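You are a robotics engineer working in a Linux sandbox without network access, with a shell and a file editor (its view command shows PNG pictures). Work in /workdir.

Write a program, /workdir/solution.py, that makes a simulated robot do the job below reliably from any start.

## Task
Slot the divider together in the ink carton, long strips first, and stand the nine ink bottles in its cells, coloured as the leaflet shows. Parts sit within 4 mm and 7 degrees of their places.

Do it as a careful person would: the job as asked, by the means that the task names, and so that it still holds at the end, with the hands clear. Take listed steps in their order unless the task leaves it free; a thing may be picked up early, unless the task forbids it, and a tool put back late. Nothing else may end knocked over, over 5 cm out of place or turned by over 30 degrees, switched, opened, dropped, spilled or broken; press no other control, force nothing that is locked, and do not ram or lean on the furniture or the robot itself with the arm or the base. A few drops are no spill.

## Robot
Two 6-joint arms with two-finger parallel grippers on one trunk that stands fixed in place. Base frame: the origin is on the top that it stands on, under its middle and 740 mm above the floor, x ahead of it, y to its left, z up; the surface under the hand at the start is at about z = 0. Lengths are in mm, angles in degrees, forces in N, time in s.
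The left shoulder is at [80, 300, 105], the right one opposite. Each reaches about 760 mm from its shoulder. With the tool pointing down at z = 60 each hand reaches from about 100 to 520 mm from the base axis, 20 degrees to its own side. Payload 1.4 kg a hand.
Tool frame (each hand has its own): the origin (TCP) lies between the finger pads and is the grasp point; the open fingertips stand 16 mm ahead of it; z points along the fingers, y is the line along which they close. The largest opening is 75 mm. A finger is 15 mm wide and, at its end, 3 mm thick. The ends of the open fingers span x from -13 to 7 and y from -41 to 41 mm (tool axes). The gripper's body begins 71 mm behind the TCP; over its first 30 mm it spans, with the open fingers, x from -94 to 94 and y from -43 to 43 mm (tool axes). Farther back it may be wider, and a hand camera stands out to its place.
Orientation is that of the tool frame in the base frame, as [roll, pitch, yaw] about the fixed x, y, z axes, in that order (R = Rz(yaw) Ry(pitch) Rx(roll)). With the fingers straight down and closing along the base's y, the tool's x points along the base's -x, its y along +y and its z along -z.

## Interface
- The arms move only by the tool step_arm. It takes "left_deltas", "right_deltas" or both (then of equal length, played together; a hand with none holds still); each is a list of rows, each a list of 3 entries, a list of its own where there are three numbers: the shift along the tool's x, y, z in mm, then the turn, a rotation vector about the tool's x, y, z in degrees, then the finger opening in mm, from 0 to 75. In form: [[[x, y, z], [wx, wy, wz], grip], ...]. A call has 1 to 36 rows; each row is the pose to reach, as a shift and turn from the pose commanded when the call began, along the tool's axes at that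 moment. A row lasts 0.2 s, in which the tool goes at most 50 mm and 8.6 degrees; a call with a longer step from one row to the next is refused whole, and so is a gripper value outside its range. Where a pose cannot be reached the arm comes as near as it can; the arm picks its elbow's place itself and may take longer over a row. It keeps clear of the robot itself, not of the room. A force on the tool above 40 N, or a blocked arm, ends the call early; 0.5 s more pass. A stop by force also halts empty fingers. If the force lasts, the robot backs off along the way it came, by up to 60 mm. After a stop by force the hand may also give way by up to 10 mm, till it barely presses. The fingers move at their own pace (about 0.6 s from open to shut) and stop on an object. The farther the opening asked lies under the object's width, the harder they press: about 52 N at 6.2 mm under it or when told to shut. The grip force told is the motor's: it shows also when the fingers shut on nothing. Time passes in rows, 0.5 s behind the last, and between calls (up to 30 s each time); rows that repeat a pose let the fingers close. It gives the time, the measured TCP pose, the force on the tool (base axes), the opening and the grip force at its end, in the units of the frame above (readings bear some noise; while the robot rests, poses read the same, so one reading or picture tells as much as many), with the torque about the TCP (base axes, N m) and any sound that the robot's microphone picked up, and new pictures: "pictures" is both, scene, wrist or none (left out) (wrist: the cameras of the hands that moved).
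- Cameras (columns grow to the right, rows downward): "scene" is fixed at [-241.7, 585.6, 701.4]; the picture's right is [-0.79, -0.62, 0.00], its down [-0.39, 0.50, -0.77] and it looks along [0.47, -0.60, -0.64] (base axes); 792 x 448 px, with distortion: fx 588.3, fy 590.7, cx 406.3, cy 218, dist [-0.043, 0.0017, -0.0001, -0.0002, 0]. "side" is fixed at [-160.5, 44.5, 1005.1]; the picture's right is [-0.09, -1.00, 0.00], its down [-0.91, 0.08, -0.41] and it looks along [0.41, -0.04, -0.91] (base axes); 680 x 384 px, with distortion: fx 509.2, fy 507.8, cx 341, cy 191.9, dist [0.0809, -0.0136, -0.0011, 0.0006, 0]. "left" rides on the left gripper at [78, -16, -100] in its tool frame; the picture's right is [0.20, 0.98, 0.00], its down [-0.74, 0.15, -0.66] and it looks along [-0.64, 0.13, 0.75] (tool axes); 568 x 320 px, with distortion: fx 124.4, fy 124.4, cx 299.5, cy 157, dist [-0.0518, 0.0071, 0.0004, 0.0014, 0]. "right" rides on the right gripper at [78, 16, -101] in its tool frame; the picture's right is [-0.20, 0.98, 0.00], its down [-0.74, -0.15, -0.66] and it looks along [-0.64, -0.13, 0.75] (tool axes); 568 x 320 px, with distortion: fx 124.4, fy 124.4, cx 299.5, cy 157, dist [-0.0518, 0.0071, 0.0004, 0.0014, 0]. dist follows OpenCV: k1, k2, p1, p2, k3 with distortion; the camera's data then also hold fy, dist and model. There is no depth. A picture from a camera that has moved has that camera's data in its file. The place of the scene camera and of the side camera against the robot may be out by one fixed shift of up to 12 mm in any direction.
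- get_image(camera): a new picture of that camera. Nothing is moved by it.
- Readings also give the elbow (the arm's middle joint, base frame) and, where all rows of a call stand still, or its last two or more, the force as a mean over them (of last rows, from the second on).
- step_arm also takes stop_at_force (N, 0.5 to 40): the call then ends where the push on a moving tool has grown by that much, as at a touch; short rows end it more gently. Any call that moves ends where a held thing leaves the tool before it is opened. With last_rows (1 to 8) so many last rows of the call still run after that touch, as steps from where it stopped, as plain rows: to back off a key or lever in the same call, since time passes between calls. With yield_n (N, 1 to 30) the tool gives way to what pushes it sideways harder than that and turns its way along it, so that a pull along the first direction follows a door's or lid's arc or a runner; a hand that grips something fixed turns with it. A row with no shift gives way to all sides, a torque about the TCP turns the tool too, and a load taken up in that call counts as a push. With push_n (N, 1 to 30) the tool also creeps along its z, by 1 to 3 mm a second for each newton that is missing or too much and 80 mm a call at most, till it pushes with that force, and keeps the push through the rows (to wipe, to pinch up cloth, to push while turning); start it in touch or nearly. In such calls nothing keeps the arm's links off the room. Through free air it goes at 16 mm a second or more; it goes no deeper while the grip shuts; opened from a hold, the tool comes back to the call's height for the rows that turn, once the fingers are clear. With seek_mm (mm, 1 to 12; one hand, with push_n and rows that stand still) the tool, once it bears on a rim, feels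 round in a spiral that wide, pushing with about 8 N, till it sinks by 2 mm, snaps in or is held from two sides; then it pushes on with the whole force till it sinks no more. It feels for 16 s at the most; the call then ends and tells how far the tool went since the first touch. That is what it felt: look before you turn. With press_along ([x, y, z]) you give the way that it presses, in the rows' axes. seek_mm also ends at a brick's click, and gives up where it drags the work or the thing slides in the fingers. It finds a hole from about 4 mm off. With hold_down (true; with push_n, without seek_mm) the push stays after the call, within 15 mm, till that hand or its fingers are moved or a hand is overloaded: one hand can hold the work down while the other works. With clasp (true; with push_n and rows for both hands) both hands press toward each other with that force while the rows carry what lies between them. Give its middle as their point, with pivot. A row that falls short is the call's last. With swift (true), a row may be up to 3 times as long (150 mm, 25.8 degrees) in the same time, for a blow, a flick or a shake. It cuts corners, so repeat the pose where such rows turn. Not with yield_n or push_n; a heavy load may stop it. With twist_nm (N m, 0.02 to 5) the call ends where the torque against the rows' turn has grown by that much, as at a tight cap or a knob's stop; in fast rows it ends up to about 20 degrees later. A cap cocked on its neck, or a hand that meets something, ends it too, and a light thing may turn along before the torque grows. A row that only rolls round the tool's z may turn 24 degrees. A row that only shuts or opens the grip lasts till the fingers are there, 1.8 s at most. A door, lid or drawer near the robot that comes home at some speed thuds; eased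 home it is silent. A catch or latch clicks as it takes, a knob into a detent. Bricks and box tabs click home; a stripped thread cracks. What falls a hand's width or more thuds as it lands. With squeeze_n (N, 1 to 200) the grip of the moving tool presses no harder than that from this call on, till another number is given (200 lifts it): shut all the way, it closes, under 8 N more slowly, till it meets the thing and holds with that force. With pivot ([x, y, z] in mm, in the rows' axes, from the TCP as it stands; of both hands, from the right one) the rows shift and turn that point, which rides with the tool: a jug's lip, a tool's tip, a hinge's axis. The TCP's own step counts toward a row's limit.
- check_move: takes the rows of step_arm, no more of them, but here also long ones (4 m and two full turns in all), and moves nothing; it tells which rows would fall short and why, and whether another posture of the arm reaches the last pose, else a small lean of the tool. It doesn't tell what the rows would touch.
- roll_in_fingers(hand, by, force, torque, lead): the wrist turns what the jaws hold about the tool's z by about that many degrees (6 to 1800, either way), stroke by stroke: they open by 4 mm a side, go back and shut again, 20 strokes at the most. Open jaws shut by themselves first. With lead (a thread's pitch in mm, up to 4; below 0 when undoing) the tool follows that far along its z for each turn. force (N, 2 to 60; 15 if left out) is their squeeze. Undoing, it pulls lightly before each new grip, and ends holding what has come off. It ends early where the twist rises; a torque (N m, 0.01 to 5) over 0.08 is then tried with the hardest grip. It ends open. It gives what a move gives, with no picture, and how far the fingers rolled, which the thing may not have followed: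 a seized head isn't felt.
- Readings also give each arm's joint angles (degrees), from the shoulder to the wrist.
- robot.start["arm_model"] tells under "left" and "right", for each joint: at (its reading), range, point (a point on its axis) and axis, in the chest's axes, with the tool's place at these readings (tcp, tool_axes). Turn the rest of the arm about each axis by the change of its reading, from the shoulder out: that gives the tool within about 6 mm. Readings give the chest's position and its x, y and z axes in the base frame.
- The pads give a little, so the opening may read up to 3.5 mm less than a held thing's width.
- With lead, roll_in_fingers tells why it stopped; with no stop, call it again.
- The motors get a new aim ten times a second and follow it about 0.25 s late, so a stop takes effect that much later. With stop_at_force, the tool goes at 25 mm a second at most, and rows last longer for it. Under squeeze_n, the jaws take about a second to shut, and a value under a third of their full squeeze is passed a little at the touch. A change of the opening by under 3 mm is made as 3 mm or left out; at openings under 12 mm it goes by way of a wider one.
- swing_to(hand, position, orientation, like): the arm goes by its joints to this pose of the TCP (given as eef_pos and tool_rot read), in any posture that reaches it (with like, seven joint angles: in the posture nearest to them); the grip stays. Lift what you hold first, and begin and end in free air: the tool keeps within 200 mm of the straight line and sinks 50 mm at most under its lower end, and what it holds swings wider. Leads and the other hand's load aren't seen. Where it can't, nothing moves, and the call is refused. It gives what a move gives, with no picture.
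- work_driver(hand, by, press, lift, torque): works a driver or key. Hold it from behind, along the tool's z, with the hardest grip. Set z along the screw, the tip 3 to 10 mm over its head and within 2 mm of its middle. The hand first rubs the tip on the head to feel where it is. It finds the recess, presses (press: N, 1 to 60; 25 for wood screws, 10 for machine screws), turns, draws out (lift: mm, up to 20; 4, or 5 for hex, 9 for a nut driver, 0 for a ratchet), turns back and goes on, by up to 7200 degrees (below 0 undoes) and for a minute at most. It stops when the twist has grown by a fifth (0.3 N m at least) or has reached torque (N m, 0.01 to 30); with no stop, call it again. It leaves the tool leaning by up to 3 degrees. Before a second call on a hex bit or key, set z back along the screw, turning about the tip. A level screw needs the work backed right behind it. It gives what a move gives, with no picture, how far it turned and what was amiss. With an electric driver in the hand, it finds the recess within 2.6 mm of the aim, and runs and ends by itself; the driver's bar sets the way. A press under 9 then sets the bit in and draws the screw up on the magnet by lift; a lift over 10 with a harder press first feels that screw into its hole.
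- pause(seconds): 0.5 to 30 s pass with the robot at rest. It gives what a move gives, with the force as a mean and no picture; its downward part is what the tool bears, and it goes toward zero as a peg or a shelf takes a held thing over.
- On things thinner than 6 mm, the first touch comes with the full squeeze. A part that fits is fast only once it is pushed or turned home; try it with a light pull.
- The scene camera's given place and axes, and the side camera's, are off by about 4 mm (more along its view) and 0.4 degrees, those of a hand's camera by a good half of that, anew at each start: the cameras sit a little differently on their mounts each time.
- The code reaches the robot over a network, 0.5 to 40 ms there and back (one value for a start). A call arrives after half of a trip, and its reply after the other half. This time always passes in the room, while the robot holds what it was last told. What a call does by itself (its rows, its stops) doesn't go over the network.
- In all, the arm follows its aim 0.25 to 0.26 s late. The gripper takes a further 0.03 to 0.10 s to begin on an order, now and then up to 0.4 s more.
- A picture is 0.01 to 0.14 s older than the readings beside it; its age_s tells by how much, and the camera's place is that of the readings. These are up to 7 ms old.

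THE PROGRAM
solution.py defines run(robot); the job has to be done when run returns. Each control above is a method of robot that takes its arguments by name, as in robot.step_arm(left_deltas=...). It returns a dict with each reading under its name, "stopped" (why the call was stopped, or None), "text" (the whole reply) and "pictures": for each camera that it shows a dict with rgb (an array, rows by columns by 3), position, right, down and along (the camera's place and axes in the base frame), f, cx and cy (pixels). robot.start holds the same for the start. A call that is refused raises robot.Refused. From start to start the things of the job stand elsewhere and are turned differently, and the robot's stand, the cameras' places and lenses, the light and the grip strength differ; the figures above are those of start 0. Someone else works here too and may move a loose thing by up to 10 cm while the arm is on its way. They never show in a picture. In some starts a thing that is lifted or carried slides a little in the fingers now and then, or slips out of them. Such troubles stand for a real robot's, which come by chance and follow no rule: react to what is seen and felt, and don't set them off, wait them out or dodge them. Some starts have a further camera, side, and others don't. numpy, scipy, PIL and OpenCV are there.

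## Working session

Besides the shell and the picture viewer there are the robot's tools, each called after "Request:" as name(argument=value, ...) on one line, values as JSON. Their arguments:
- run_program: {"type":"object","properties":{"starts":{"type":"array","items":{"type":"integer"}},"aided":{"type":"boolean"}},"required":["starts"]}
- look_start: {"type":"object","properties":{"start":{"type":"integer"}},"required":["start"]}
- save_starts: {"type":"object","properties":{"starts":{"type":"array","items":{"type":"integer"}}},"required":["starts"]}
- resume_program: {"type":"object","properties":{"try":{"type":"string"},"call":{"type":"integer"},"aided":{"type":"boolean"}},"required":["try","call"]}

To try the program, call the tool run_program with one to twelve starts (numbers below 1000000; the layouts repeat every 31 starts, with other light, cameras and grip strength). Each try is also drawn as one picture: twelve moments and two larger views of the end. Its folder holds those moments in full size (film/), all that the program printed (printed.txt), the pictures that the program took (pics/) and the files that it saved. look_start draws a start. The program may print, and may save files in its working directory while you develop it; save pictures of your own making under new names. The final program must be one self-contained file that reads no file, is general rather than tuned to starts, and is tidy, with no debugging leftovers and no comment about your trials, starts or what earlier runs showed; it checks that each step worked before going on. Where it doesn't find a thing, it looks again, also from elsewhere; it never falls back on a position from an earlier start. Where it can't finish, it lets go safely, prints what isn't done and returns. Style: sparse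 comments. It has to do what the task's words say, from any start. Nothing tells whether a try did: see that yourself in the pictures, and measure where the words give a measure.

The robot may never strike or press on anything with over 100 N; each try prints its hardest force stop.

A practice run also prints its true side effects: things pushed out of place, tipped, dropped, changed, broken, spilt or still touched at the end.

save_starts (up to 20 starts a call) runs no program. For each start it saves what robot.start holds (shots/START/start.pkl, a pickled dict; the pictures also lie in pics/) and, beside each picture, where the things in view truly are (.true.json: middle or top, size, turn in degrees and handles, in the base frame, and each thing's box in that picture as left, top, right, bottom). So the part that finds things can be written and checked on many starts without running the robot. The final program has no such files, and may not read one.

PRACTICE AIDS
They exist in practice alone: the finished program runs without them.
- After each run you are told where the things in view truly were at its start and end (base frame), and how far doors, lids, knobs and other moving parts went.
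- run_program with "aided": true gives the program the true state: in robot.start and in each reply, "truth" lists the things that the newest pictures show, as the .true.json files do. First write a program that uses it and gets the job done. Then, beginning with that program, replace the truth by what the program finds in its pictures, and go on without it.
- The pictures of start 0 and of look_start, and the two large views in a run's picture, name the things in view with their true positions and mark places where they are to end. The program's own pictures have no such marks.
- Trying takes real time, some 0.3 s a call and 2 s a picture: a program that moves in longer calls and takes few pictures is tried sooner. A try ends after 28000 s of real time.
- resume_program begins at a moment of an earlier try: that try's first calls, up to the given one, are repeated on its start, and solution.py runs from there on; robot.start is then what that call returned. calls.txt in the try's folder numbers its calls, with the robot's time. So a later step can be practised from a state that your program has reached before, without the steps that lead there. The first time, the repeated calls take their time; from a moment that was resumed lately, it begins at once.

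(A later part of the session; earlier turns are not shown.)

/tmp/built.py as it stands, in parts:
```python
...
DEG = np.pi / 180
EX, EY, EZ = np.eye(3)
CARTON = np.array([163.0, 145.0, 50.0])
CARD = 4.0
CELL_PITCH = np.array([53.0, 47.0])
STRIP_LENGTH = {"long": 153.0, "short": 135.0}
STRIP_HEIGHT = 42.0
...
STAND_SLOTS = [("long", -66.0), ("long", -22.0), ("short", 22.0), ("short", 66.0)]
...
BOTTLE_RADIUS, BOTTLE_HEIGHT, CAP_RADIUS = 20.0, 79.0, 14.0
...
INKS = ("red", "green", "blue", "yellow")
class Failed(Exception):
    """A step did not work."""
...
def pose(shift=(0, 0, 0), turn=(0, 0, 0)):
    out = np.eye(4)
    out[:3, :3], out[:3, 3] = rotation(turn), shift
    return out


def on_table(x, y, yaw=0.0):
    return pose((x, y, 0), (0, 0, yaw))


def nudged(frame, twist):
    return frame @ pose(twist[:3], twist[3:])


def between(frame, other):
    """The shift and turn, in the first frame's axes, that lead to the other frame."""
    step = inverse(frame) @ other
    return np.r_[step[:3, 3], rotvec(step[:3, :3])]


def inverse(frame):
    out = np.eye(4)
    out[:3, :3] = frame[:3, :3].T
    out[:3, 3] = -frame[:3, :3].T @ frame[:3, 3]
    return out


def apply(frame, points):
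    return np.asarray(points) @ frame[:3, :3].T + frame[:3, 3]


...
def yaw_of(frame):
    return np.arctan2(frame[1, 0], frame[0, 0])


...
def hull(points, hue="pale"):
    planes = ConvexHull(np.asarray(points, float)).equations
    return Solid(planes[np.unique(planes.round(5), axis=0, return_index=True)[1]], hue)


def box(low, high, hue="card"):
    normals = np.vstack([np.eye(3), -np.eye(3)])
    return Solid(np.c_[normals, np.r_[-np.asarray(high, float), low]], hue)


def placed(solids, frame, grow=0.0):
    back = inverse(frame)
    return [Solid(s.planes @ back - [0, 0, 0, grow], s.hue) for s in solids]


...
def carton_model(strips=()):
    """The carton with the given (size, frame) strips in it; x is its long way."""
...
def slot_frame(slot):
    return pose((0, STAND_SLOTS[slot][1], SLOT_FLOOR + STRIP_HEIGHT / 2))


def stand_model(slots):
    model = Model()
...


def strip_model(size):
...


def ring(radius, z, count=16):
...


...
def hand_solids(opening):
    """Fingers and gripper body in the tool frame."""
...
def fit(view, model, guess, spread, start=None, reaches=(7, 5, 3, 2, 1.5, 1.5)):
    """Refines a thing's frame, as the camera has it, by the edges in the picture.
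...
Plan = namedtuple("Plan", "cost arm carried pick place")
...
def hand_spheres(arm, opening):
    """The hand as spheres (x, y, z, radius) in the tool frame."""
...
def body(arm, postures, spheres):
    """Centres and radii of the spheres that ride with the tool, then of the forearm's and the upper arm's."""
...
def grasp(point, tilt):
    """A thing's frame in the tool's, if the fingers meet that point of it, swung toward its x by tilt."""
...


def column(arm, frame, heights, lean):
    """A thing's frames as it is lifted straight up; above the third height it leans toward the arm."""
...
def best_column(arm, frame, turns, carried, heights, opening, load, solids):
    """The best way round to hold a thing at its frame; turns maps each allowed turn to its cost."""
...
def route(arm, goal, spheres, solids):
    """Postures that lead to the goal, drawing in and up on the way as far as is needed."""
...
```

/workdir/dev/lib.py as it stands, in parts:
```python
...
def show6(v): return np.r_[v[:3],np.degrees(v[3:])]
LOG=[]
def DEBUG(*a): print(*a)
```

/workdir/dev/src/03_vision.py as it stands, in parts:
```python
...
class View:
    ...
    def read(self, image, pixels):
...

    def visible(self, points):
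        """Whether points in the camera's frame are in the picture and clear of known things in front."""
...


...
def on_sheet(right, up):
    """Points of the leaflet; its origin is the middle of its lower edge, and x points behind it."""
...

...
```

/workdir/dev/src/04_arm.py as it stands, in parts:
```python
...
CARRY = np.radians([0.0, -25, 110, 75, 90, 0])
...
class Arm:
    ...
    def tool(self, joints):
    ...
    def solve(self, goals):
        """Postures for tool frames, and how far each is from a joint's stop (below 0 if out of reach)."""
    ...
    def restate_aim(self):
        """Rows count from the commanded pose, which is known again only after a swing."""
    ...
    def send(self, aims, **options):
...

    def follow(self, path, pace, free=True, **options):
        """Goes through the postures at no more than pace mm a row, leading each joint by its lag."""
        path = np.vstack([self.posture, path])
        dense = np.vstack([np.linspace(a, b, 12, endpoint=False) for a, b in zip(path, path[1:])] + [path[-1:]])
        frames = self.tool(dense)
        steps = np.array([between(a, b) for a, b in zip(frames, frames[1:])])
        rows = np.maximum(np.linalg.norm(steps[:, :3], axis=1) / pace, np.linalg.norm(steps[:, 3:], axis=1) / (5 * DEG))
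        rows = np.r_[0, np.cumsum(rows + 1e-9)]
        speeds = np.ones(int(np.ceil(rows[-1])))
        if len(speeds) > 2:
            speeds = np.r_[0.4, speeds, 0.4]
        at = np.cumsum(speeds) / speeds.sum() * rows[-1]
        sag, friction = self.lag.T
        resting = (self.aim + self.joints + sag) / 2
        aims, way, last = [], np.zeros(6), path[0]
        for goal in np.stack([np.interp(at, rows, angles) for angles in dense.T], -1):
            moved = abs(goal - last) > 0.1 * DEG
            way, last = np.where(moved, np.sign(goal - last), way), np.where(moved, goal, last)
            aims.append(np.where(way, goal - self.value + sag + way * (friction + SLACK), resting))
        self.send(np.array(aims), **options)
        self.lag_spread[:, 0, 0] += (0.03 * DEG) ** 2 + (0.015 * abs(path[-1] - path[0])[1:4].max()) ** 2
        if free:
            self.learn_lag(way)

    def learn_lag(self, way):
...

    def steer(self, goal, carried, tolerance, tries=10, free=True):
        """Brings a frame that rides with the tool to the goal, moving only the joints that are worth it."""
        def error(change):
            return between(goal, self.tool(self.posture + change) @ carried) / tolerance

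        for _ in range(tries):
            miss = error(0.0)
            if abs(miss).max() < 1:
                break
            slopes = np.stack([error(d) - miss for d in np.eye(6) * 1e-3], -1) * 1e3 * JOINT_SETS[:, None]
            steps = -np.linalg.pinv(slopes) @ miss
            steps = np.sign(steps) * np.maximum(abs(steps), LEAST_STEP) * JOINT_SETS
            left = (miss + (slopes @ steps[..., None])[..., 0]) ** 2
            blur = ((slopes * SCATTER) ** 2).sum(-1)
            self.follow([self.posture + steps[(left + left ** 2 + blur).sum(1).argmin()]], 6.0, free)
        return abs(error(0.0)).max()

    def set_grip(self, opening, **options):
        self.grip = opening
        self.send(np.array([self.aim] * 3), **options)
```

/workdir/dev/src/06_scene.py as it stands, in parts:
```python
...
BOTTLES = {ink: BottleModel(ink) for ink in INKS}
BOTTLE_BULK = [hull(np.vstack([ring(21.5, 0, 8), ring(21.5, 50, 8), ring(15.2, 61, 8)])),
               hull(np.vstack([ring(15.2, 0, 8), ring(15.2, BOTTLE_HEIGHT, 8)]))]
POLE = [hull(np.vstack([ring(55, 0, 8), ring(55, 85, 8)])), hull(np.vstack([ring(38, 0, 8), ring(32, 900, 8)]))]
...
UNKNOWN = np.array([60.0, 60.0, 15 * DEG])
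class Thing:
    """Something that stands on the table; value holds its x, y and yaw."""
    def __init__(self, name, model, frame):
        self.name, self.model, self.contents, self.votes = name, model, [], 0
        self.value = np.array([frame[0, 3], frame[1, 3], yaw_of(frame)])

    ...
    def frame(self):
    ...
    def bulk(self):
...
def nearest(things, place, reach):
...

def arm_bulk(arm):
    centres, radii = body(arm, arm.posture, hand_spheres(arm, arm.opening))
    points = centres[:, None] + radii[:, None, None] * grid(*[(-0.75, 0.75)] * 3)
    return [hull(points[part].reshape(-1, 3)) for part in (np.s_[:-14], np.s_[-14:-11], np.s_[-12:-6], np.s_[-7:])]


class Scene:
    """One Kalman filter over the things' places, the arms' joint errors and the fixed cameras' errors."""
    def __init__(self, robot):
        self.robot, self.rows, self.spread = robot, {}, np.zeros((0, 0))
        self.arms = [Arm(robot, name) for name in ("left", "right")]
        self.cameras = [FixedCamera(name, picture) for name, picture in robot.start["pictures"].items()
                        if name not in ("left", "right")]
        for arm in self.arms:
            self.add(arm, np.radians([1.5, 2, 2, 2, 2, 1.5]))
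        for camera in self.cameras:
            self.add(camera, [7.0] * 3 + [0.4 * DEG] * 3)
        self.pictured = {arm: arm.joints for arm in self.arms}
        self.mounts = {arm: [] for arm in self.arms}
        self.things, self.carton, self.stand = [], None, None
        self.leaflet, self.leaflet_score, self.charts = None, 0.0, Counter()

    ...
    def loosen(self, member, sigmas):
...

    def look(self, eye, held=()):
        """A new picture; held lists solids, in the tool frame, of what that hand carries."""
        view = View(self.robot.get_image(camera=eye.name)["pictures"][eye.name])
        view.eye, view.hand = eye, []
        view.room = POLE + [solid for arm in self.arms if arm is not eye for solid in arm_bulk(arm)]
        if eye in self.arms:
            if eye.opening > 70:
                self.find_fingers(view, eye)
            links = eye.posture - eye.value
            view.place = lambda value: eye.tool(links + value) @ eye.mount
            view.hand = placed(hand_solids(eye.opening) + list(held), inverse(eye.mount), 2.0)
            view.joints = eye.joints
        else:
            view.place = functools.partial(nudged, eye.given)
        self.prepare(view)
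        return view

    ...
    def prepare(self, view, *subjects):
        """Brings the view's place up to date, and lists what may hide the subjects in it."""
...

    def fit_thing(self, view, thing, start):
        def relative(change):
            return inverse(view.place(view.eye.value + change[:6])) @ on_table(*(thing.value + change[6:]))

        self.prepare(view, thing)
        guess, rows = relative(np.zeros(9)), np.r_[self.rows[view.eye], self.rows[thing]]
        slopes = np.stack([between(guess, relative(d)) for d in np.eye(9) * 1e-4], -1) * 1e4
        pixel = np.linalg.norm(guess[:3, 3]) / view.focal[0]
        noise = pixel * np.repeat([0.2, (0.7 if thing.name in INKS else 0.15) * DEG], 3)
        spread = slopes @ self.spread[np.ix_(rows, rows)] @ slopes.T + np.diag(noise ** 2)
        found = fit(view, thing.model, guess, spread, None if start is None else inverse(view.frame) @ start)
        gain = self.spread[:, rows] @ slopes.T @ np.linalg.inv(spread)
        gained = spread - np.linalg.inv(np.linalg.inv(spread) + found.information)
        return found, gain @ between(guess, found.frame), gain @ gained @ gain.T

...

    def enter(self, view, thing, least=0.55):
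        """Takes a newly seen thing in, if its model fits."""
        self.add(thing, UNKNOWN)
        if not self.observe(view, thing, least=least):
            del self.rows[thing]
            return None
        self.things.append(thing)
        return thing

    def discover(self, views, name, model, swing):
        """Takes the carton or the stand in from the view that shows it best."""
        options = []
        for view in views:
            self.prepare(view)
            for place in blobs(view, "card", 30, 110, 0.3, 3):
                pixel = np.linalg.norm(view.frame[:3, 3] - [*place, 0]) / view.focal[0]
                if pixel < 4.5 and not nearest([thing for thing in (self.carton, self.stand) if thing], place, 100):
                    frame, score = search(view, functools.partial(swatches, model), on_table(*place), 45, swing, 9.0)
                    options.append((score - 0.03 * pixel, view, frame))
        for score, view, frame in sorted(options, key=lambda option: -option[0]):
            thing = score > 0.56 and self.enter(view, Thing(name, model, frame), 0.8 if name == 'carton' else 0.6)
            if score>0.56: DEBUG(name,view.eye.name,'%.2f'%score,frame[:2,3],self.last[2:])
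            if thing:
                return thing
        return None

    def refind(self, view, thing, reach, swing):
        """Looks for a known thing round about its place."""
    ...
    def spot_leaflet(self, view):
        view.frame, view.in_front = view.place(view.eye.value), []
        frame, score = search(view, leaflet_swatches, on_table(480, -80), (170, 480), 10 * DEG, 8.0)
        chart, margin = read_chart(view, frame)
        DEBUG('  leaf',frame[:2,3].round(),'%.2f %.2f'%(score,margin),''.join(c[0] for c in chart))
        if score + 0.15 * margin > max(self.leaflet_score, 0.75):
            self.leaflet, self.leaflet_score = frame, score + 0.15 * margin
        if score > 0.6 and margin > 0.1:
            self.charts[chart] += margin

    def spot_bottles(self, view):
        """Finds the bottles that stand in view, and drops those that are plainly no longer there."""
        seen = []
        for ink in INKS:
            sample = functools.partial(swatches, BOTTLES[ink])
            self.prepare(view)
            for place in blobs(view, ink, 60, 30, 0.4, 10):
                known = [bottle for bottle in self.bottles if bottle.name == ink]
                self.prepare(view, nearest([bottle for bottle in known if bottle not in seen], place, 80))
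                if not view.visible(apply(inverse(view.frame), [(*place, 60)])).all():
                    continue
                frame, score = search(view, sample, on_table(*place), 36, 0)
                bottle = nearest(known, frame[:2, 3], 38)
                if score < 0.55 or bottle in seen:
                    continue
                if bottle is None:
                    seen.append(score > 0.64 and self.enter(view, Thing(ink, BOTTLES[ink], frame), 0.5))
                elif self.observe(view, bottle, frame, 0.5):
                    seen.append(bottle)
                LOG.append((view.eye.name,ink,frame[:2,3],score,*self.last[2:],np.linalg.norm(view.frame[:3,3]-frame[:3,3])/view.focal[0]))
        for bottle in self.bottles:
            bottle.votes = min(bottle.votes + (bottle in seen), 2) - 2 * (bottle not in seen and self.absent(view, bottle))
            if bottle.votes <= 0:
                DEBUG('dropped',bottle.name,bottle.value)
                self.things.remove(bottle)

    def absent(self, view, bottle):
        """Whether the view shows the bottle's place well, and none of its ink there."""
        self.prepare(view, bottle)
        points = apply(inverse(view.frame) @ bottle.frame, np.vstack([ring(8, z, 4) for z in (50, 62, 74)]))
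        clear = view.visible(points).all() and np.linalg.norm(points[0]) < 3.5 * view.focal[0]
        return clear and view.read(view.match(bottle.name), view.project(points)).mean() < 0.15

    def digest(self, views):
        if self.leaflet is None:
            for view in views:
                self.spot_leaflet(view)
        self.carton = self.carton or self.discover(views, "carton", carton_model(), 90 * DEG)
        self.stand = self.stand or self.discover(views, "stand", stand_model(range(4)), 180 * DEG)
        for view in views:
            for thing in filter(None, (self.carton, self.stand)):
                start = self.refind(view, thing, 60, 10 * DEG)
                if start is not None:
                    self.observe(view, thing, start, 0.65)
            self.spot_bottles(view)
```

View /workdir/start0/pics/000_scene.png

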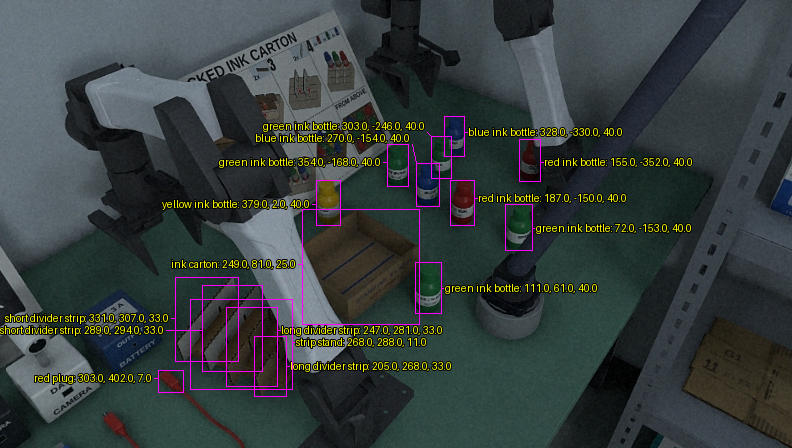

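```bash
cd /workdir/dev && cp -r src src_bak1 && python3 - <<'E'
import re
p='src/06_scene.py'; s=open(p).read()
s=s.replace('''def arm_bulk(arm):
    centres, radii = body(arm, arm.posture, hand_spheres(arm, arm.opening))''','''def arm_bulk(arm, posture):
    centres, radii = body(arm, posture, hand_spheres(arm, arm.opening))''')
s=s.replace("for solid in arm_bulk(arm)]","for solid in arm_bulk(arm, arm.posture)]")
s=s.replace('''    def look(self, eye, held=()):
        """A new picture; held lists solids, in the tool frame, of what that hand carries."""
''','''    def look(self, eye):
''')
s=s.replace("placed(hand_solids(eye.opening) + list(held), inverse(eye.mount), 2.0)","placed(hand_solids(eye.opening), inverse(eye.mount), 2.0)")
a=s.index("    def fit_thing("); b=s.index("    def enter(")
s=s[:a]+'''    def fit_thing(self, view, thing, start, spread):
        """The fit, how unlikely it is, and the filter's change and new spread with it."""
        def relative(change):
            return inverse(view.place(view.eye.value + change[:6])) @ on_table(*(thing.value + change[6:]))

        guess, rows = relative(np.zeros(9)), np.r_[self.rows[view.eye], self.rows[thing]]
        slopes = np.stack([between(guess, relative(d)) for d in np.eye(9) * 1e-4], -1) * 1e4
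        pixel = np.linalg.norm(guess[:3, 3]) / view.focal[0]
        noise = pixel * np.repeat([0.2, (0.7 if thing.name in INKS else 0.15) * DEG], 3)
        expected = slopes @ spread[np.ix_(rows, rows)] @ slopes.T + np.diag(noise ** 2)
        found = fit(view, thing.model, guess, expected, None if start is None else inverse(view.frame) @ start)
        prior, away = np.linalg.inv(expected), between(guess, found.frame)
        gain = spread[:, rows] @ slopes.T @ prior
        gained = expected - np.linalg.inv(prior + found.information)
        return found, away @ prior @ away, gain @ away, spread - gain @ gained @ gain.T

    def observe(self, view, thing, start=None, least=0.55):
        """Fits the thing's model to the picture and takes the result in; False if it does not fit."""
        if view.eye in self.arms and view.joints is not self.pictured[view.eye]:
            # The links flex by a share of the joints' travel.
            self.loosen(view.eye, np.hypot(0.05 * DEG, 0.012 * (view.joints - self.pictured[view.eye])))
            self.pictured[view.eye] = view.joints
        self.prepare(view, thing)
        moved = self.spread.copy()
        moved[self.rows[thing], self.rows[thing]] += UNKNOWN ** 2
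        for spread in (self.spread, moved):
            found, surprise, change, spread = self.fit_thing(view, thing, start, spread)
            self.last = found, surprise #DEV
            if found.support >= least and found.count >= 12 and surprise < 30:
                self.spread = spread
                for member, rows in self.rows.items():
                    member.value = member.value + change[rows]
                self.prepare(view)
                return True
        return False

'''+s[b:]
s=s.replace("""            thing = score > 0.56 and self.enter(view, Thing(name, model, frame), 0.8 if name == 'carton' else 0.6)
            if score>0.56: DEBUG(name,view.eye.name,'%.2f'%score,frame[:2,3],self.last[2:])
""","""            thing = score > 0.56 and self.enter(view, Thing(name, model, frame), least)
""").replace("def discover(self, views, name, model, swing):","def discover(self, views, name, model, swing, least):")
s=s.replace("""        DEBUG('  leaf',frame[:2,3].round(),'%.2f %.2f'%(score,margin),''.join(c[0] for c in chart))\n""","")
s=re.sub(r" +LOG\.append.*\n","",s)
s=s.replace("                DEBUG('dropped',bottle.name,bottle.value)\n","")
s=s.replace("""                if not view.visible(apply(inverse(view.frame), [(*place, 60)])).all():
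                    continue
""","""                if self.in_carton(place) or not view.visible(apply(inverse(view.frame), [(*place, 60)])).all():
                    continue
""")
s=s.replace("seen.append(score > 0.64 and self.enter(view, Thing(ink, BOTTLES[ink], frame), 0.5))","""bottle = score > 0.66 and self.enter(view, Thing(ink, BOTTLES[ink], frame), 0.55)
                    seen.append(bottle)""")
s=s.replace("""                    seen.append(bottle)
        for bottle in self.bottles:""","""                    seen.append(bottle)
                if bottle and bottle in seen:
                    bottle.score = max(bottle.score, score)
        for bottle in self.bottles:""")
s=s.replace("self.name, self.model, self.contents, self.votes = name, model, [], 0","self.name, self.model, self.contents, self.votes, self.score = name, model, [], 0, 0.0")
s=s.replace('''    def absent(''','''    def in_carton(self, place):
        return self.carton and (abs(apply(inverse(self.carton.frame), [*place, 0])) < CARTON / 2).all()

    def absent(''')
s=s.replace('''        if self.leaflet is None:
            for view in views:''','''        if sum(self.charts.values()) < 2:
            for view in views:''')
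s=s.replace('carton_model(), 90 * DEG)','carton_model(), 90 * DEG, 0.8)').replace('stand_model(range(4)), 180 * DEG)','stand_model(range(4)), 180 * DEG, 0.6)')
open(p,'w').write(s)
p='src/04_arm.py'; s=open(p).read()
s=s.replace("def follow(self, path, pace, free=True, **options):","def follow(self, path, pace, learn=False):")
s=s.replace("self.send(np.array(aims), **options)\n        self.lag_spread","self.send(np.array(aims))\n        self.lag_spread")
s=s.replace("""        if free:
            self.learn_lag(way)""","""        self.log = (path[0], path[-1], way, moved, len(aims), learn) #DEV
        if learn:
            self.learn_lag(way * moved)""")
s=s.replace("tries=10, free=True):","tries=10):").replace("6.0, free)","6.0, True)")
open(p,'w').write(s)
E
cat > src/07_job.py <<'E'

# ---------------------------------------------------------------- the job

Kind = namedtuple("Kind", "model grasps pick_turns place_turns pick_heights place_heights "
                          "wide ajar squeeze width load looseness")
Part = namedtuple("Part", "name kind holder seat")
STRIP_SEATS = ([pose((0, side * CELL_PITCH[1] / 2, CARD + STRIP_HEIGHT / 2)) for side in (-1, 1)]
               + [pose((side * CELL_PITCH[0] / 2, 0, CARD + STRIP_HEIGHT / 2), 90 * DEG * EZ) for side in (-1, 1)])
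CELLS = [pose((*(CELL_PITCH * [k % 3 - 1, 1 - k // 3]), CARD)) for k in range(9)]
PARKED = CARRY - 25 * DEG * np.eye(6)[0]
FAR = np.radians([0.0, -12, 85, 75, 90, 0])


def limits(shift, turn):
    return np.r_[np.broadcast_to(shift, 3), np.broadcast_to(turn, 3) * DEG]


def tilt_cost(tilt):
    return 0.012 * abs(tilt - 15) + 0.4 * (tilt > 35)


def strip_kind(size):
    grasps = [(tilt_cost(tilt) + 0.5 * bool(x), grasp((x - 5 + tilt / 4, 0, 13), tilt * DEG))
              for tilt in (-25, -12, 0, 10, 20, 30, 40, 48) for x in (0, -48, 48)]
    turns = {0.0: 0.0, np.pi: 0.0}
    load = np.array([(x, 0, z, 4) for x in np.linspace(-1, 1, 7) * (STRIP_LENGTH[size] / 2 - 4) for z in (-17, 17)])
    return Kind(strip_model(size), sorted(grasps, key=lambda g: g[0]), turns, turns, [0, 22, 45, 65, 85],
                [0, 30, 60, 75, 90], 28.0, 20.0, 15.0, CARD, load, limits((3, 0.5, 3), (0.5, 3, 0.5)))


def bottle_kind(ink):
    grasps = [(tilt_cost(tilt), grasp((0, 0, 70), tilt * DEG)) for tilt in (-12, 0, 12, 22, 32, 42, 50)]
    turns = np.arange(24) * 15 * DEG
    load = np.c_[np.vstack([ring(12, 7, 8), ring(12, 40, 8)]), np.full(16, 8.0)]
    return Kind(BOTTLES[ink], sorted(grasps, key=lambda g: g[0]), dict.fromkeys(turns, 0.0),
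                {turn: 0.8 * np.sin(turn) ** 2 for turn in turns}, [0, 20, 40, 66, 92], [0, 27, 54, 73, 92],
                50.0, 36.0, 20.0, 2 * CAP_RADIUS, load, limits((2, 0.7, 3), (0.7, 2, 0.01)))


KINDS = {**{size: strip_kind(size) for size in STRIP_LENGTH}, **{ink: bottle_kind(ink) for ink in INKS}}


class Job:
    def __init__(self, robot):
        self.scene = Scene(robot)
        self.slots, self.strips, self.cells, self.chart = [0, 1, 2, 3], [], [], None
        self.arm, self.held, self.carried = None, None, None

    # ---- getting about

    def obstacles(self, arm, *without):
        scene = self.scene
        right = min([-300] + [thing.value[1] for thing in scene.things]) - 200
        solids = POLE + [box((-900, -1500, -100), (1500, 1500, 0)), box((-900, -1500, 0), (-130, 1500, 1500)),
                         box((-900, -1500, 0), (1500, right, 1500))]
        if scene.leaflet is not None:
            sheet = on_sheet([-900, 215], [-5, 300])
            solids += placed([hull(np.vstack([sheet, sheet * [0, 1, 1] + 300 * EX])),
                              box((170, -1500, 0), (900, 1500, 1500))], scene.leaflet)
        solids += [solid for other in scene.arms if other is not arm for solid in arm_bulk(other, PARKED)]
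        return solids + [solid for thing in scene.things if thing not in without for solid in thing.bulk()]

    def travel(self, arm, posture):
        spheres = hand_spheres(arm, arm.opening)
        if self.held and arm is self.arm:
            spheres = np.vstack([spheres, np.c_[apply(self.carried, self.held.load[:, :3]), self.held.load[:, 3]]])
        arm.follow(route(arm, posture, spheres, self.obstacles(arm)), 30.0)

    def use(self, arm):
        if self.arm not in (None, arm):
            self.travel(self.arm, PARKED)
        self.arm = arm

    def postures(self, frames):
        postures, room = self.arm.solve(np.asarray(frames) @ inverse(self.carried))
        if room.min() < -1 * DEG:
            raise Failed("out of the %s arm's reach" % self.arm.name)
        return postures

    def glide(self, frames, pace, learn=True):
        self.arm.follow(self.postures(frames), pace, learn)

    # ---- looking

    def survey(self):
        scene = self.scene
        rounds = [[(CARRY, 25, 0), (CARRY, 70, 0)], [(FAR, 50, 70), (FAR, 10, -70), (FAR, 0, 70)]]
        for arm in scene.arms:
            arm.restate_aim()
            arm.follow([np.r_[arm.posture[0], CARRY[1:]], PARKED], 35.0)
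        views = [scene.look(eye) for eye in scene.cameras + scene.arms]
        for outlooks in rounds:
            for arm in scene.arms:
                for posture, heading, roll in outlooks:
                    goal = posture + np.radians([heading, 0, 0, 0, 0, roll])
                    arm.follow([np.r_[arm.posture[0], CARRY[1:5], arm.posture[5]], goal], 35.0)
                    views.append(scene.look(arm))
                arm.follow([np.r_[arm.posture[0], CARRY[1:]], PARKED], 35.0)
            scene.digest(views)
            views = []
            for chart, clearness in scene.charts.most_common(1):
                self.chart = chart
                missing = Counter(chart) - Counter(bottle.name for bottle in scene.bottles)
                if clearness > 1 and scene.carton and scene.stand and not missing:
                    return
        if not (self.chart and scene.carton and scene.stand):
            raise Failed("the carton, the stand or the leaflet was not found")

    def look(self):
        """A picture from the working hand; measures how it holds its load."""
        arm, kind = self.arm, self.held
        view = self.scene.look(arm)
        if kind:
            view.in_front = view.hand
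            to_camera = inverse(arm.mount)
            found = fit(view, kind.model, to_camera @ self.carried, np.diag(kind.looseness ** 2), reaches=(4, 3, 2, 1.5, 1.5))
            self.last = found, self.carried #DEV
            if found.support > 0.5:
                self.carried = arm.mount @ found.frame
            view.hand = view.hand + placed(kind.model.solids, to_camera @ self.carried, 2.0)
        return view

    def locate(self, view, thing):
        """Updates the thing's place from the picture, and tells by how far it was out."""
        scene, before = self.scene, inverse(view.place(view.eye.value)) @ thing.frame
        scene.loosen(thing, [1.0, 1.0, 0.5 * DEG])
        for reach, swing in [(18, 0), (120, 40 * DEG * (thing.name not in INKS))]:
            start = scene.refind(view, thing, reach, swing)
            if start is not None and scene.observe(view, thing, start):
                return np.linalg.norm(between(before, inverse(view.frame) @ thing.frame) * [1, 1, 1, 0, 0, 80])
        raise Failed("the %s is not where it was" % thing.name)

    # ---- taking and placing

    def plan(self, part, target):
        kind, options = part.kind, []
        for arm in self.scene.arms:
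            solids, best = self.obstacles(arm, part.holder), None
            if part.holder is self.scene.stand:
                solids += placed(stand_model(self.slots[1:]).solids, part.holder.frame)
            for cost, carried in kind.grasps:
                if best and best.cost < cost:
                    break
                pick = best_column(arm, part.holder.frame @ part.seat, kind.pick_turns, carried, kind.pick_heights,
                                   kind.wide, kind.load, solids)
                place = pick and best_column(arm, self.scene.carton.frame @ target, kind.place_turns, carried,
                                             kind.place_heights, kind.ajar, kind.load, solids)
                if place and (not best or cost + pick.cost + place.cost < best.cost):
                    best = Plan(cost + pick.cost + place.cost, arm, carried, pick, place)
            options += [best] if best else []
        if not options:
            raise Failed("no arm can take the %s to its place" % part.name)
        return min(options, key=lambda plan: plan.cost + 0.2 * (plan.arm is not self.arm))

    def take(self, part, plan):
        arm, kind = plan.arm, part.kind

        def way():
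            return column(arm, part.holder.frame @ part.seat @ pose(turn=plan.pick.turn * EZ), kind.pick_heights, plan.pick.lean)

        self.use(arm)
        self.carried, arm.grip = plan.carried, kind.wide
        self.travel(arm, self.postures(way())[-1])
        self.locate(self.look(), part.holder)
        self.glide(way()[:0:-1], 15.0)
        self.locate(self.look(), part.holder)
        arm.steer(way()[1], self.carried, limits(2.0, (1.5, 2, 1.5)))
        self.glide(way()[:1], 8.0)
        arm.steer(way()[0], self.carried, limits((1.5, 0.8, 1.5), (1, 1.5, 1)))
        self.locate(self.look(), part.holder)
        arm.steer(way()[0], self.carried, limits((1.5, 0.8, 1.5), (1, 1.5, 1)))
        lift, seen = self.postures(way()), between(self.carried, inverse(arm.frame) @ way()[0])
        arm.set_grip(0.0, squeeze_n=kind.squeeze)
        if not kind.width - 3.5 < arm.opening < kind.width + 2:
            raise Failed("the %s is not between the fingers" % part.name)
        self.held, self.carried = kind, nudged(self.carried, seen * [1, 0, 1, 0, 1, 0])
        self.lift(part)
        arm.follow(lift[1:2], 6.0)
        arm.follow(lift[2:], 15.0)
        self.look()

    def lift(self, part):
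        if part.holder is self.scene.stand:
            self.slots.pop(0)
            part.holder.model = stand_model(self.slots)
        else:
            self.scene.things.remove(part.holder)

    def bring(self, seat, plan):
        arm, kind, carton = self.arm, self.held, self.scene.carton
        self.travel(arm, self.postures(column(arm, carton.frame @ seat, kind.place_heights, plan.place.lean))[-1])
        self.locate(self.look(), carton)
        self.glide(column(arm, carton.frame @ seat, kind.place_heights, plan.place.lean)[:1:-1], 12.0)

    def release(self, seat, plan):
        arm, kind, carton = self.arm, self.held, self.scene.carton
        arm.set_grip(kind.ajar)
        self.held = None
        self.carried = inverse(arm.frame) @ carton.frame @ seat
        way = column(arm, carton.frame @ seat, kind.place_heights, plan.place.lean)
        self.glide(way[1:2], 7.0)
        self.glide(way[2:], 15.0)

    def slot_in(self, size, seat):
        """Dips one end in, lays it against the wall, and levels the strip so that the other end follows."""
        arm, carton = self.arm, self.scene.carton
        rim = CARTON[2] - CARD

        def tilted(end, out, up, angle):
            corner = np.array([end * STRIP_LENGTH[size], 0, -STRIP_HEIGHT]) / 2
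            return carton.frame @ seat @ pose(corner + [end * out, 0, up], end * angle * DEG * EY) @ pose(-corner)

        end = max((-1, 1), key=lambda end: arm.solve(tilted(end, -5, rim + 6, 5) @ inverse(self.carried))[1])
        self.glide([tilted(end, -5, rim + 6, 5)], 8.0)
        self.locate(self.look(), carton)
        arm.steer(tilted(end, -5, rim + 6, 5), self.carried, limits((1.5, 1, 1.5), (1, 0.7, 0.7)))
        self.glide([tilted(end, -4, rim - 7, 5)], 5.0)
        arm.steer(tilted(end, -4, rim - 7, 5), self.carried, limits((1.5, 1, 1.5), (1, 0.7, 0.7)))
        self.locate(self.look(), carton)
        self.glide([tilted(end, 1.5, rim - 7, 5), tilted(end, 2.5, rim - 9, 0)], 2.5, False)
        self.locate(self.look(), carton)
        self.glide([tilted(end, 0, 22, 0), tilted(end, 0, 6, 0)], 4.0, False)
        self.locate(self.look(), carton)
        arm.steer(tilted(end, 0, 5, 0), self.carried, limits((1.5, 0.7, 2.5), (1, 1, 0.6)))
        self.glide([tilted(end, 0, -1, 0)], 3.0, False)
        self.locate(self.look(), carton)

    def stand_in(self, seat):
        arm, carton = self.arm, self.scene.carton

        def raised(up):
            return carton.frame @ seat @ pose(up * EZ)

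        rim = CARTON[2] - CARD
        for _ in range(2):
            self.locate(self.look(), carton)
            turned = (carton.frame @ pose(seat[:3, 3] + (rim + 3) * EZ))
            square = self.carried @ pose(turn=-yaw_of(seat) * EZ)
            arm.steer(turned, square, limits((2, 0.7, 1.5), (1, 1.5, 4)))
        self.glide([raised(rim - 12)], 4.0, False)
        self.locate(self.look(), carton)
        self.glide([raised(20), raised(-1)], 6.0, False)
        self.locate(self.look(), carton)

    def move(self, part, target):
        plan = self.plan(part, target)
        self.take(part, plan)
        seat = target @ pose(turn=plan.place.turn * EZ)
        self.bring(seat, plan)
        if part.name in INKS:
            self.stand_in(seat)
        else:
            self.slot_in(part.name, seat)
        self.release(seat, plan)

    def work(self):
        scene = self.scene
        self.survey()
        for slot, target in enumerate(STRIP_SEATS):
            size = STAND_SLOTS[slot][0]
            self.move(Part(size, KINDS[size], scene.stand, slot_frame(slot)), target)
            self.strips.append((size, target))
            scene.carton.model = carton_model(self.strips)
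            self.locate(self.look(), scene.carton)
        for ink, target in zip(self.chart, CELLS):
            bottle = nearest([bottle for bottle in scene.bottles if bottle.name == ink], scene.carton.value[:2], np.inf)
            self.move(Part(ink, KINDS[ink], bottle, np.eye(4)), target)
            scene.carton.contents += placed(BOTTLE_BULK, target)
        self.travel(self.arm, PARKED)


def run(robot):
    Job(robot).work()
E
cat > wrap.py <<'E'
"""Development wrapper: logs what the job does."""
import lib,pickle,time,os,traceback
from lib import *
T0=time.time(); N=[0]; MOVES=[]; VIEWS=[]; TRUTH=[None]; FITS=[]
F=open('trace.txt','w',buffering=1)
def P(*a): print('%4.0f'%(time.time()-T0),*a,file=F)
class Spy:
    def __init__(s,robot,noside=False):
        s._r=robot; s.start=dict(robot.start); s.Refused=robot.Refused; s.n=0
        if noside: s.start['pictures']={k:v for k,v in robot.start['pictures'].items() if k!='side'}
    def __getattr__(s,k):
        f=getattr(s._r,k)
        def g(**kw):
            r=f(**kw); s.n+=1; s.reply=r
            if r.get('truth'): TRUTH[0]=r['truth']
            if r.get('stopped'): P('   call',s.n,'STOPPED',r['stopped'])
            for line in r['text'].split('\n'):
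                if 'sound' in line or 'heard' in line: P('   call',s.n,line)
            return r
        return g
def hook(cls,name,after=None,before=None):
    f=getattr(cls,name)
    def g(self,*a,**k):
        if before: before(self,*a,**k)
        try: r=f(self,*a,**k)
        except Failed as e:
            if not getattr(e,'told',0): P('FAILED in',name,repr(e)); e.told=1
            raise
        if after: after(self,r,*a,**k)
        return r
    setattr(cls,name,g)
def fmt(v): return ' '.join('%.1f'%x for x in v)
def force(arm):
    r=arm.robot.reply; return np.array(r.get(arm.name+'_wrist_force',[0,0,0]))
def after_follow(arm,r,path,pace,learn=False,**k):
    MOVES.append((arm.name,*arm.log,arm.aim.copy(),arm.joints.copy(),arm.posture,arm.lag.copy(),force(arm),pace))
    e=between(arm.tool(arm.log[1]),arm.frame); R=arm.frame[:3,:3]
    P('      go#%d rows %d err %s | %s F %s'%(arm.robot.n,arm.log[4],fmt(R@e[:3]),fmt(np.degrees(arm.posture-arm.log[1])),fmt(force(arm))))
hook(Arm,'follow',after_follow)
hook(Arm,'steer',lambda s,r,goal,carried,tol,**k:P('    steer %.1f'%r,fmt(show6(between(goal,s.frame@carried)))))
hook(Arm,'set_grip',lambda s,r,*a,**k:P('    grip',a,s.opening))
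def after_scene_look(sc,view,eye):
    N[0]+=1; view.n=N[0]
hook(Scene,'look',after_scene_look)
def keep(view,tag,model,frame,extra=None):
    FITS.append((view.n,tag,model,frame,list(view.in_front),extra))
    if not VIEWS or VIEWS[-1][0]!=view.n: VIEWS.append((view.n,view.eye.name,view.rgb.astype(np.uint8),view.focal,view.centre,view.dist,view.frame.copy(),TRUTH[0]))
def after_look(job,view):
    if job.held:
        f,c=job.last
        P('  pic %d held sup %.2f n %d'%(view.n,f.support,f.count),fmt(show6(between(c,job.arm.mount@f.frame))),'w',job.arm.opening)
        front=view.in_front; view.in_front=view.hand[:3]; keep(view,'held',job.held.model,f.frame,inverse(job.arm.mount)@c); view.in_front=front
hook(Job,'look',after_look)
def after_locate(job,r,view,thing,*a,**k):
    f,s=job.scene.last
    rel=fmt(show6(between(thing.frame,job.arm.frame@job.carried)))
    P('  pic %d %s out %.1f sup %.2f n %d surp %.0f at'%(view.n,thing.name,r,f.support,f.count,s),fmt(thing.value*[1,1,1/DEG]),'| rel',rel)
    job.scene.prepare(view,thing); keep(view,thing.name,thing.model,f.frame)
hook(Job,'locate',after_locate)
def after_plan(job,p,part,*a):
    c=inverse(p.carried)
    P('PLAN',part.name,'call',job.scene.robot.n,p.arm.name,'cost %.1f tilt %.0f x %.0f'%(p.cost,np.degrees(np.arctan2(c[0,2],-c[2,2])),c[0,3]),'pick %.0f %s place %.0f %s'%(p.pick.turn/DEG,p.pick.lean,p.place.turn/DEG,p.place.lean))
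hook(Job,'plan',after_plan)
def after_survey(job,r,*a):
    sc=job.scene
    P('SURVEY',sc.carton.value*[1,1,1/DEG],sc.stand.value*[1,1,1/DEG],sc.leaflet[:2,3],[(''.join(c[0] for c in k),round(float(v),1)) for k,v in sc.charts.items()],' '.join('%s%d(%.0f,%.0f)%.2f'%(b.name[0],b.votes,*b.value[:2],b.score) for b in sc.bottles))
hook(Job,'survey',after_survey)
def main(robot,body=None,noside=False):
    spy=Spy(robot,noside)
    try: (body or lib.run)(spy)
    except Exception: P(traceback.format_exc()); print(traceback.format_exc()[-300:])
    finally:
        pickle.dump(MOVES,open('moves.pkl','wb'))
        FITS[:]=[(n,t,(m.__class__.__name__,m.solids[0].hue,getattr(m,'lines',None),[tuple(s) for s in m.solids]),fr,[tuple(s) for s in fs],e) for n,t,m,fr,fs,e in FITS]
        pickle.dump((VIEWS,FITS),open('views.pkl','wb')); P('END'); print('real time %.0f s, %d pictures'%(time.time()-T0,N[0]))
E
cat > ../solution.py <<'E'
import sys
sys.path.insert(0,'/workdir/dev')
import wrap
def run(robot):
    wrap.main(robot)
E
python3 -c "import lib"
```

```text
(no output)
```

Request:
run_program(starts=[0], aided=true)

```text
start 0: the program ran to its end; ended at 202 s after 147 calls; force stops 0; side effects: short strip is still touched; picture: runs/014_start0/film.png
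truly, at the start (base frame, mm): ink carton middle [249.0, 81.0, 25.0], turned -94.0 degrees; long divider strip middle [205.0, 268.0, 33.0], turned -73.0 degrees; short divider strip middle [289.0, 294.0, 33.0], turned -73.0 degrees; long divider strip middle [247.0, 281.0, 33.0], turned -73.0 degrees; short divider strip middle [331.0, 307.0, 33.0], turned -73.0 degrees; red ink bottle middle [155.0, -352.0, 40.0], turned 166.0 degrees; green ink bottle middle [111.0, 61.0, 40.0], turned -39.0 degrees; blue ink bottle middle [270.0, -154.0, 40.0], turned 172.0 degrees; green ink bottle middle [354.0, -168.0, 40.0], turned -59.0 degrees; yellow ink bottle middle [379.0, 2.0, 40.0], turned 78.0 degrees; green ink bottle middle [72.0, -153.0, 40.0], turned -4.0 degrees; blue ink bottle middle [328.0, -330.0, 40.0], turned 88.0 degrees; green ink bottle middle [303.0, -246.0, 40.0], turned -103.0 degrees; red ink bottle middle [187.0, -150.0, 40.0], turned -90.0 degrees; strip stand middle [268.0, 288.0, 11.0], turned -73.0 degrees; red plug middle [303.0, 402.0, 7.0], turned -90.0 degrees
truly, at the end (base frame, mm): ink carton middle [225.0, 89.0, 25.0], turned -95.0 degrees; long divider strip middle [200.0, 91.0, 25.0], turned -95.0 degrees; short divider strip middle [227.0, 116.0, 29.0], turned -5.0 degrees; long divider strip middle [229.0, 88.0, 6.0], turned -93.0 degrees; short divider strip middle [219.0, 60.0, 109.0], turned -6.0 degrees; red ink bottle middle [155.0, -352.0, 40.0], turned 166.0 degrees; green ink bottle middle [111.0, 61.0, 40.0], turned -39.0 degrees; blue ink bottle middle [270.0, -154.0, 40.0], turned 172.0 degrees; green ink bottle middle [354.0, -168.0, 40.0], turned -59.0 degrees; yellow ink bottle middle [379.0, 2.0, 40.0], turned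 78.0 degrees; green ink bottle middle [72.0, -153.0, 40.0], turned -4.0 degrees; blue ink bottle middle [328.0, -330.0, 40.0], turned 88.0 degrees; green ink bottle middle [303.0, -246.0, 40.0], turned -103.0 degrees; red ink bottle middle [187.0, -150.0, 40.0], turned -90.0 degrees; strip stand middle [267.0, 288.0, 11.0], turned -73.0 degrees; ink carton leaflet middle [530.0, -53.0, 133.0], turned -88.0 degrees
f.look(), carton)
    ~~~~~~~~~~~^^^^^^^^^^^^^^^^^^^^^
  File "/workdir/dev/wrap.py", line 25, in g
    try: r=f(self,*a,**k)
           ~^^^^^^^^^^^^^
  File "/tmp/built.py", line 1194, in locate
    raise Failed("the %s is not where it was" % thing.name)
lib.Failed: the carton is not where it was

real time 231 s, 46 pictures
```

```bash
cd /workdir/runs/014_start0 && head -75 trace.txt | cut -c1-190
```

```text
   3       go#2 rows 13 err -2.7 1.6 1.7 | -0.1 -1.0 0.2 -0.1 0.7 -0.2 F 0.0 -2.6 1.8
   5       go#4 rows 12 err -3.3 -0.3 2.7 | 0.1 -1.2 0.1 0.2 0.7 -0.1 F 0.2 1.0 1.6
  11       go#9 rows 13 err -0.0 -4.3 -2.1 | 0.1 0.8 0.0 -0.2 -1.2 0.1 F -1.2 1.7 -2.9
  13       go#11 rows 12 err -1.2 1.5 3.9 | 0.1 -1.2 -0.1 0.1 -0.1 0.2 F 1.0 1.5 -3.1
  18       go#13 rows 22 err -0.7 2.6 -4.6 | 0.1 1.0 0.4 -0.1 1.0 -0.1 F 1.3 -1.2 1.7
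  20       go#14 rows 13 err 1.4 3.6 -2.2 | -0.1 1.1 -0.2 -0.2 -1.2 -0.8 F -1.2 -1.6 -3.3
  23       go#16 rows 12 err -1.4 -1.3 1.5 | 0.3 -0.7 0.1 0.1 0.1 0.3 F 2.7 1.4 3.7
  27       go#18 rows 22 err -2.3 -2.8 -4.7 | 0.0 0.5 0.7 -0.1 1.1 -0.4 F 0.3 2.8 -0.1
  46 SURVEY [245.35  84.72 -93.24] [262.98 291.56 -72.5 ] [443.84 -61.12] [('bgrgygrgb', 2.2)] b2(327,-327)0.91 r2(154,-350)0.88 r2(185,-147)0.92 g2(302,-243)0.91 g2(70,-151)0.82 g2(108,65)0
  46 PLAN long call 18 left cost 1.1 tilt 10 x -3 pick 0 (0, 0) place 0 (0, 0)
  61       go#20 rows 25 err -1.6 0.8 0.0 | 0.3 -0.8 0.4 0.0 0.4 -0.1 F 3.8 -0.8 3.0
  62   pic 9 stand out 5.0 sup 0.73 n 219 surp 10 at 262.1 291.0 -72.7 | rel -2.8 -63.6 118.9 0.9 0.0 0.0
  63       go#22 rows 7 err -2.0 0.4 0.2 | 0.2 -0.6 0.2 0.3 0.1 0.2 F 2.6 -1.2 3.3
  64   pic 10 stand out 1.3 sup 0.66 n 189 surp 3 at 263.7 291.0 -72.8 | rel -1.2 -69.1 55.5 0.2 -0.0 0.1
  65       go#24 rows 1 err 0.1 0.2 -1.4 | -0.1 0.6 0.0 -0.1 0.0 0.2 F -3.8 -0.9 -3.0
  65     steer 0.7 -0.3 0.0 -1.4 -0.4 0.4 0.3
  66       go#25 rows 5 err 1.8 -0.1 0.6 | 0.0 0.0 -0.1 -0.3 0.1 -0.1 F 1.7 -1.0 3.4
  66       go#26 rows 1 err 1.3 -0.3 0.1 | 0.0 -0.1 0.0 -0.3 0.0 -0.2 F 0.3 0.7 1.4
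  67       go#27 rows 1 err -0.6 0.1 -0.0 | 0.0 0.0 0.0 0.1 0.0 0.1 F -0.4 0.0 1.0
  67     steer 0.6 -0.8 -0.5 0.2 -0.2 0.3 0.1
  67   pic 11 stand out 1.0 sup 0.63 n 172 surp 3 at 264.7 290.3 -73.0 | rel -1.4 -66.9 33.1 -0.1 0.2 0.3
  68       go#29 rows 1 err 0.5 -0.5 0.2 | 0.1 -0.1 0.0 -0.1 0.0 0.0 F 2.6 0.8 0.0
  68     steer 0.5 0.7 0.4 0.3 0.3 -0.1 -0.1
  71     grip (0.0,) 3.5
  73       go#31 rows 6 err -0.2 0.2 1.8 | 0.1 -0.9 0.0 0.1 0.1 0.0 F 0.5 -2.3 -4.6
  75       go#32 rows 7 err 0.9 0.0 0.9 | -0.0 -0.0 -0.2 0.0 0.0 -0.4 F -3.2 1.1 -4.4
  76   pic 12 held sup 0.32 n 17 -0.7 -0.3 -1.7 -0.0 -1.2 0.1 w 3.5
  79       go#34 rows 10 err -0.7 -1.3 0.3 | 0.3 -0.1 -0.0 -0.2 0.1 0.2 F -2.4 5.2 -3.6
  79   pic 13 held sup 0.35 n 18 0.0 -0.2 -0.8 -0.0 -1.6 0.4 w 3.5
  80   pic 13 carton out 5.6 sup 1.00 n 247 surp 14 at 246.0 84.6 -93.6 | rel 2.3 -26.8 111.0 -0.2 0.6 -0.2
  81       go#36 rows 5 err -0.7 0.4 1.0 | 0.2 -0.5 0.3 -0.1 0.2 -0.1 F -1.2 -0.8 2.6
  82       go#37 rows 1 err 1.1 2.3 0.4 | 0.0 0.3 -0.4 0.7 0.8 -0.1 F 2.4 -4.0 1.9
  82   pic 14 held sup 0.43 n 23 0.0 -0.9 -3.8 -0.2 -0.9 0.2 w 3.5
  83   pic 14 carton out 0.7 sup 0.98 n 248 surp 7 at 246.9 84.6 -93.7 | rel 0.3 -23.4 83.9 0.4 -3.9 -0.0
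  83       go#39 rows 1 err 0.1 -2.5 0.4 | 0.1 -0.0 0.0 -0.5 -0.3 -0.2 F 1.2 -1.9 0.2
  84       go#40 rows 1 err -0.7 -1.6 0.2 | 0.0 -0.0 0.0 -0.2 -0.5 0.1 F 1.7 -1.4 -0.4
  85       go#41 rows 1 err -0.9 -0.8 0.3 | 0.0 0.0 -0.1 0.1 -0.4 0.1 F 2.0 -2.3 1.6
  86       go#42 rows 1 err 0.1 0.1 -0.0 | 0.0 0.0 0.0 0.0 0.0 -0.1 F -1.6 1.0 -1.1
  86     steer 0.3 0.0 0.0 0.1 0.1 0.2 -0.1
  87       go#43 rows 5 err 0.0 -1.4 2.1 | 0.0 -0.1 -0.4 0.2 -0.3 -0.1 F -0.5 -3.1 2.8
  88       go#44 rows 1 err -1.2 1.3 -0.9 | -0.1 -0.0 0.2 0.1 -0.2 0.0 F -2.4 0.6 1.2
  89       go#45 rows 1 err -0.3 0.5 -0.3 | -0.0 0.1 0.0 0.1 0.0 -0.0 F 0.9 -3.0 -0.6
  89     steer 0.4 -0.2 -0.4 0.0 -0.3 0.1 -0.1
  90   pic 15 held sup 0.48 n 24 0.0 0.0 2.1 -0.4 1.0 0.2 w 3.5
  90   pic 15 carton out 0.4 sup 0.97 n 213 surp 4 at 247.2 84.3 -93.9 | rel 1.4 -24.1 70.6 -0.1 -4.9 -0.1
  92       go#47 rows 8 err -0.6 0.8 -1.2 | -0.0 0.1 0.2 0.0 -0.1 -0.3 F -3.7 6.4 -2.9
  93   pic 16 held sup 0.50 n 25 0.0 0.3 2.7 -0.2 0.5 0.2 w 3.5
  93   pic 16 carton out 2.9 sup 0.99 n 202 surp 10 at 247.4 86.6 -94.5 | rel -0.3 -24.2 60.7 -0.1 0.1 0.3
  97       go#49 rows 10 err 0.3 -1.6 -0.9 | 0.3 0.3 -0.1 -0.2 0.2 -0.1 F 1.1 0.6 2.3
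  97   pic 17 held sup 0.48 n 24 0.0 0.4 2.2 0.1 1.0 -0.1 w 3.5
  98   pic 17 carton out 0.7 sup 0.98 n 196 surp 1 at 246.8 86.6 -94.5 | rel 1.2 -22.6 29.8 0.1 0.2 -0.4
  99       go#51 rows 1 err 0.1 0.0 -0.0 | 0.0 0.0 0.0 -0.0 0.0 -0.1 F 0.0 1.7 0.2
  99     steer 0.4 0.4 0.0 -0.3 -0.1 0.4 -0.1
 100       go#52 rows 2 err -0.4 0.6 1.9 | -0.2 0.0 -0.5 0.8 -0.2 0.1 F 1.1 -3.0 4.8
 100   pic 18 held sup 0.14 n 7 0.0 0.2 1.7 -0.1 1.6 -0.2 w 3.5
 100   pic 18 carton out 0.3 sup 0.98 n 192 surp 0 at 246.8 87.0 -94.5 | rel -0.2 -24.1 25.9 -0.4 0.1 0.3
 102     grip (20.0,) 20.5
 104       go#55 rows 7 err -0.1 0.6 -0.1 | -0.1 0.1 -0.1 0.2 0.0 -0.0 F 0.1 -0.2 -3.8
 105       go#56 rows 7 err 0.8 0.8 0.9 | -0.3 -0.2 -0.0 0.1 -0.1 -0.2 F -0.7 -0.5 -3.6
 106   pic 19 carton out 1.0 sup 0.97 n 231 surp 3 at 247.5 87.1 -94.5 | rel -0.1 -22.9 115.9 0.2 -0.2 0.1
 106 PLAN long call 57 left cost 1.1 tilt 10 x -3 pick 0 (0, 0) place 0 (0, 0)
 108       go#58 rows 9 err -0.8 -1.0 0.7 | 0.1 -0.6 0.3 -0.2 -0.3 0.4 F 3.1 -1.5 1.6
 109   pic 20 stand out 4.6 sup 0.72 n 192 surp 8 at 265.8 290.3 -73.8 | rel 3.3 -21.7 120.8 0.9 -0.9 0.5
 110       go#60 rows 7 err 0.3 0.7 -0.6 | -0.0 0.1 0.1 -0.1 0.2 -0.3 F -1.5 -1.5 3.5
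 111   pic 21 stand out 1.0 sup 0.75 n 173 surp 5 at 266.6 289.4 -73.7 | rel -1.7 -21.7 54.8 0.2 -0.0 -0.2
 111     steer 0.9 -1.7 0.3 -0.2 0.2 -0.0 -0.2
 112       go#62 rows 5 err 0.9 0.0 -1.1 | -0.0 0.4 -0.1 -0.2 0.0 -0.1 F -0.2 2.2 2.6
 113       go#63 rows 1 err 1.2 -1.0 3.5 | 0.2 -1.2 0.0 -0.1 0.0 0.4 F 3.4 -0.1 1.8
 113       go#64 rows 1 err -0.8 -0.2 -1.9 | 0.0 0.6 0.0 0.0 -0.0 0.0 F -1.1 0.9 0.2
 114       go#65 rows 1 err -0.2 -0.5 0.6 | 0.0 -0.2 0.0 0.1 -0.2 0.0 F 3.3 -0.3 0.0
 114     steer 0.4 0.6 -0.2 0.5 0.1 -0.0 0.1
 114   pic 22 stand out 0.3 sup 0.71 n 156 surp 4 at 267.0 289.1 -73.7 | rel 0.3 -22.4 33.6 0.1 -0.2 0.0
 114     steer 0.6 0.3 -0.4 0.6 0.1 -0.2 0.0
 117     grip (0.0,) 3.4
 119       go#68 rows 6 err -1.5 -0.5 -0.2 | 0.0 -0.6 0.4 -0.1 -0.2 0.0 F 0.2 0.6 -3.3
```

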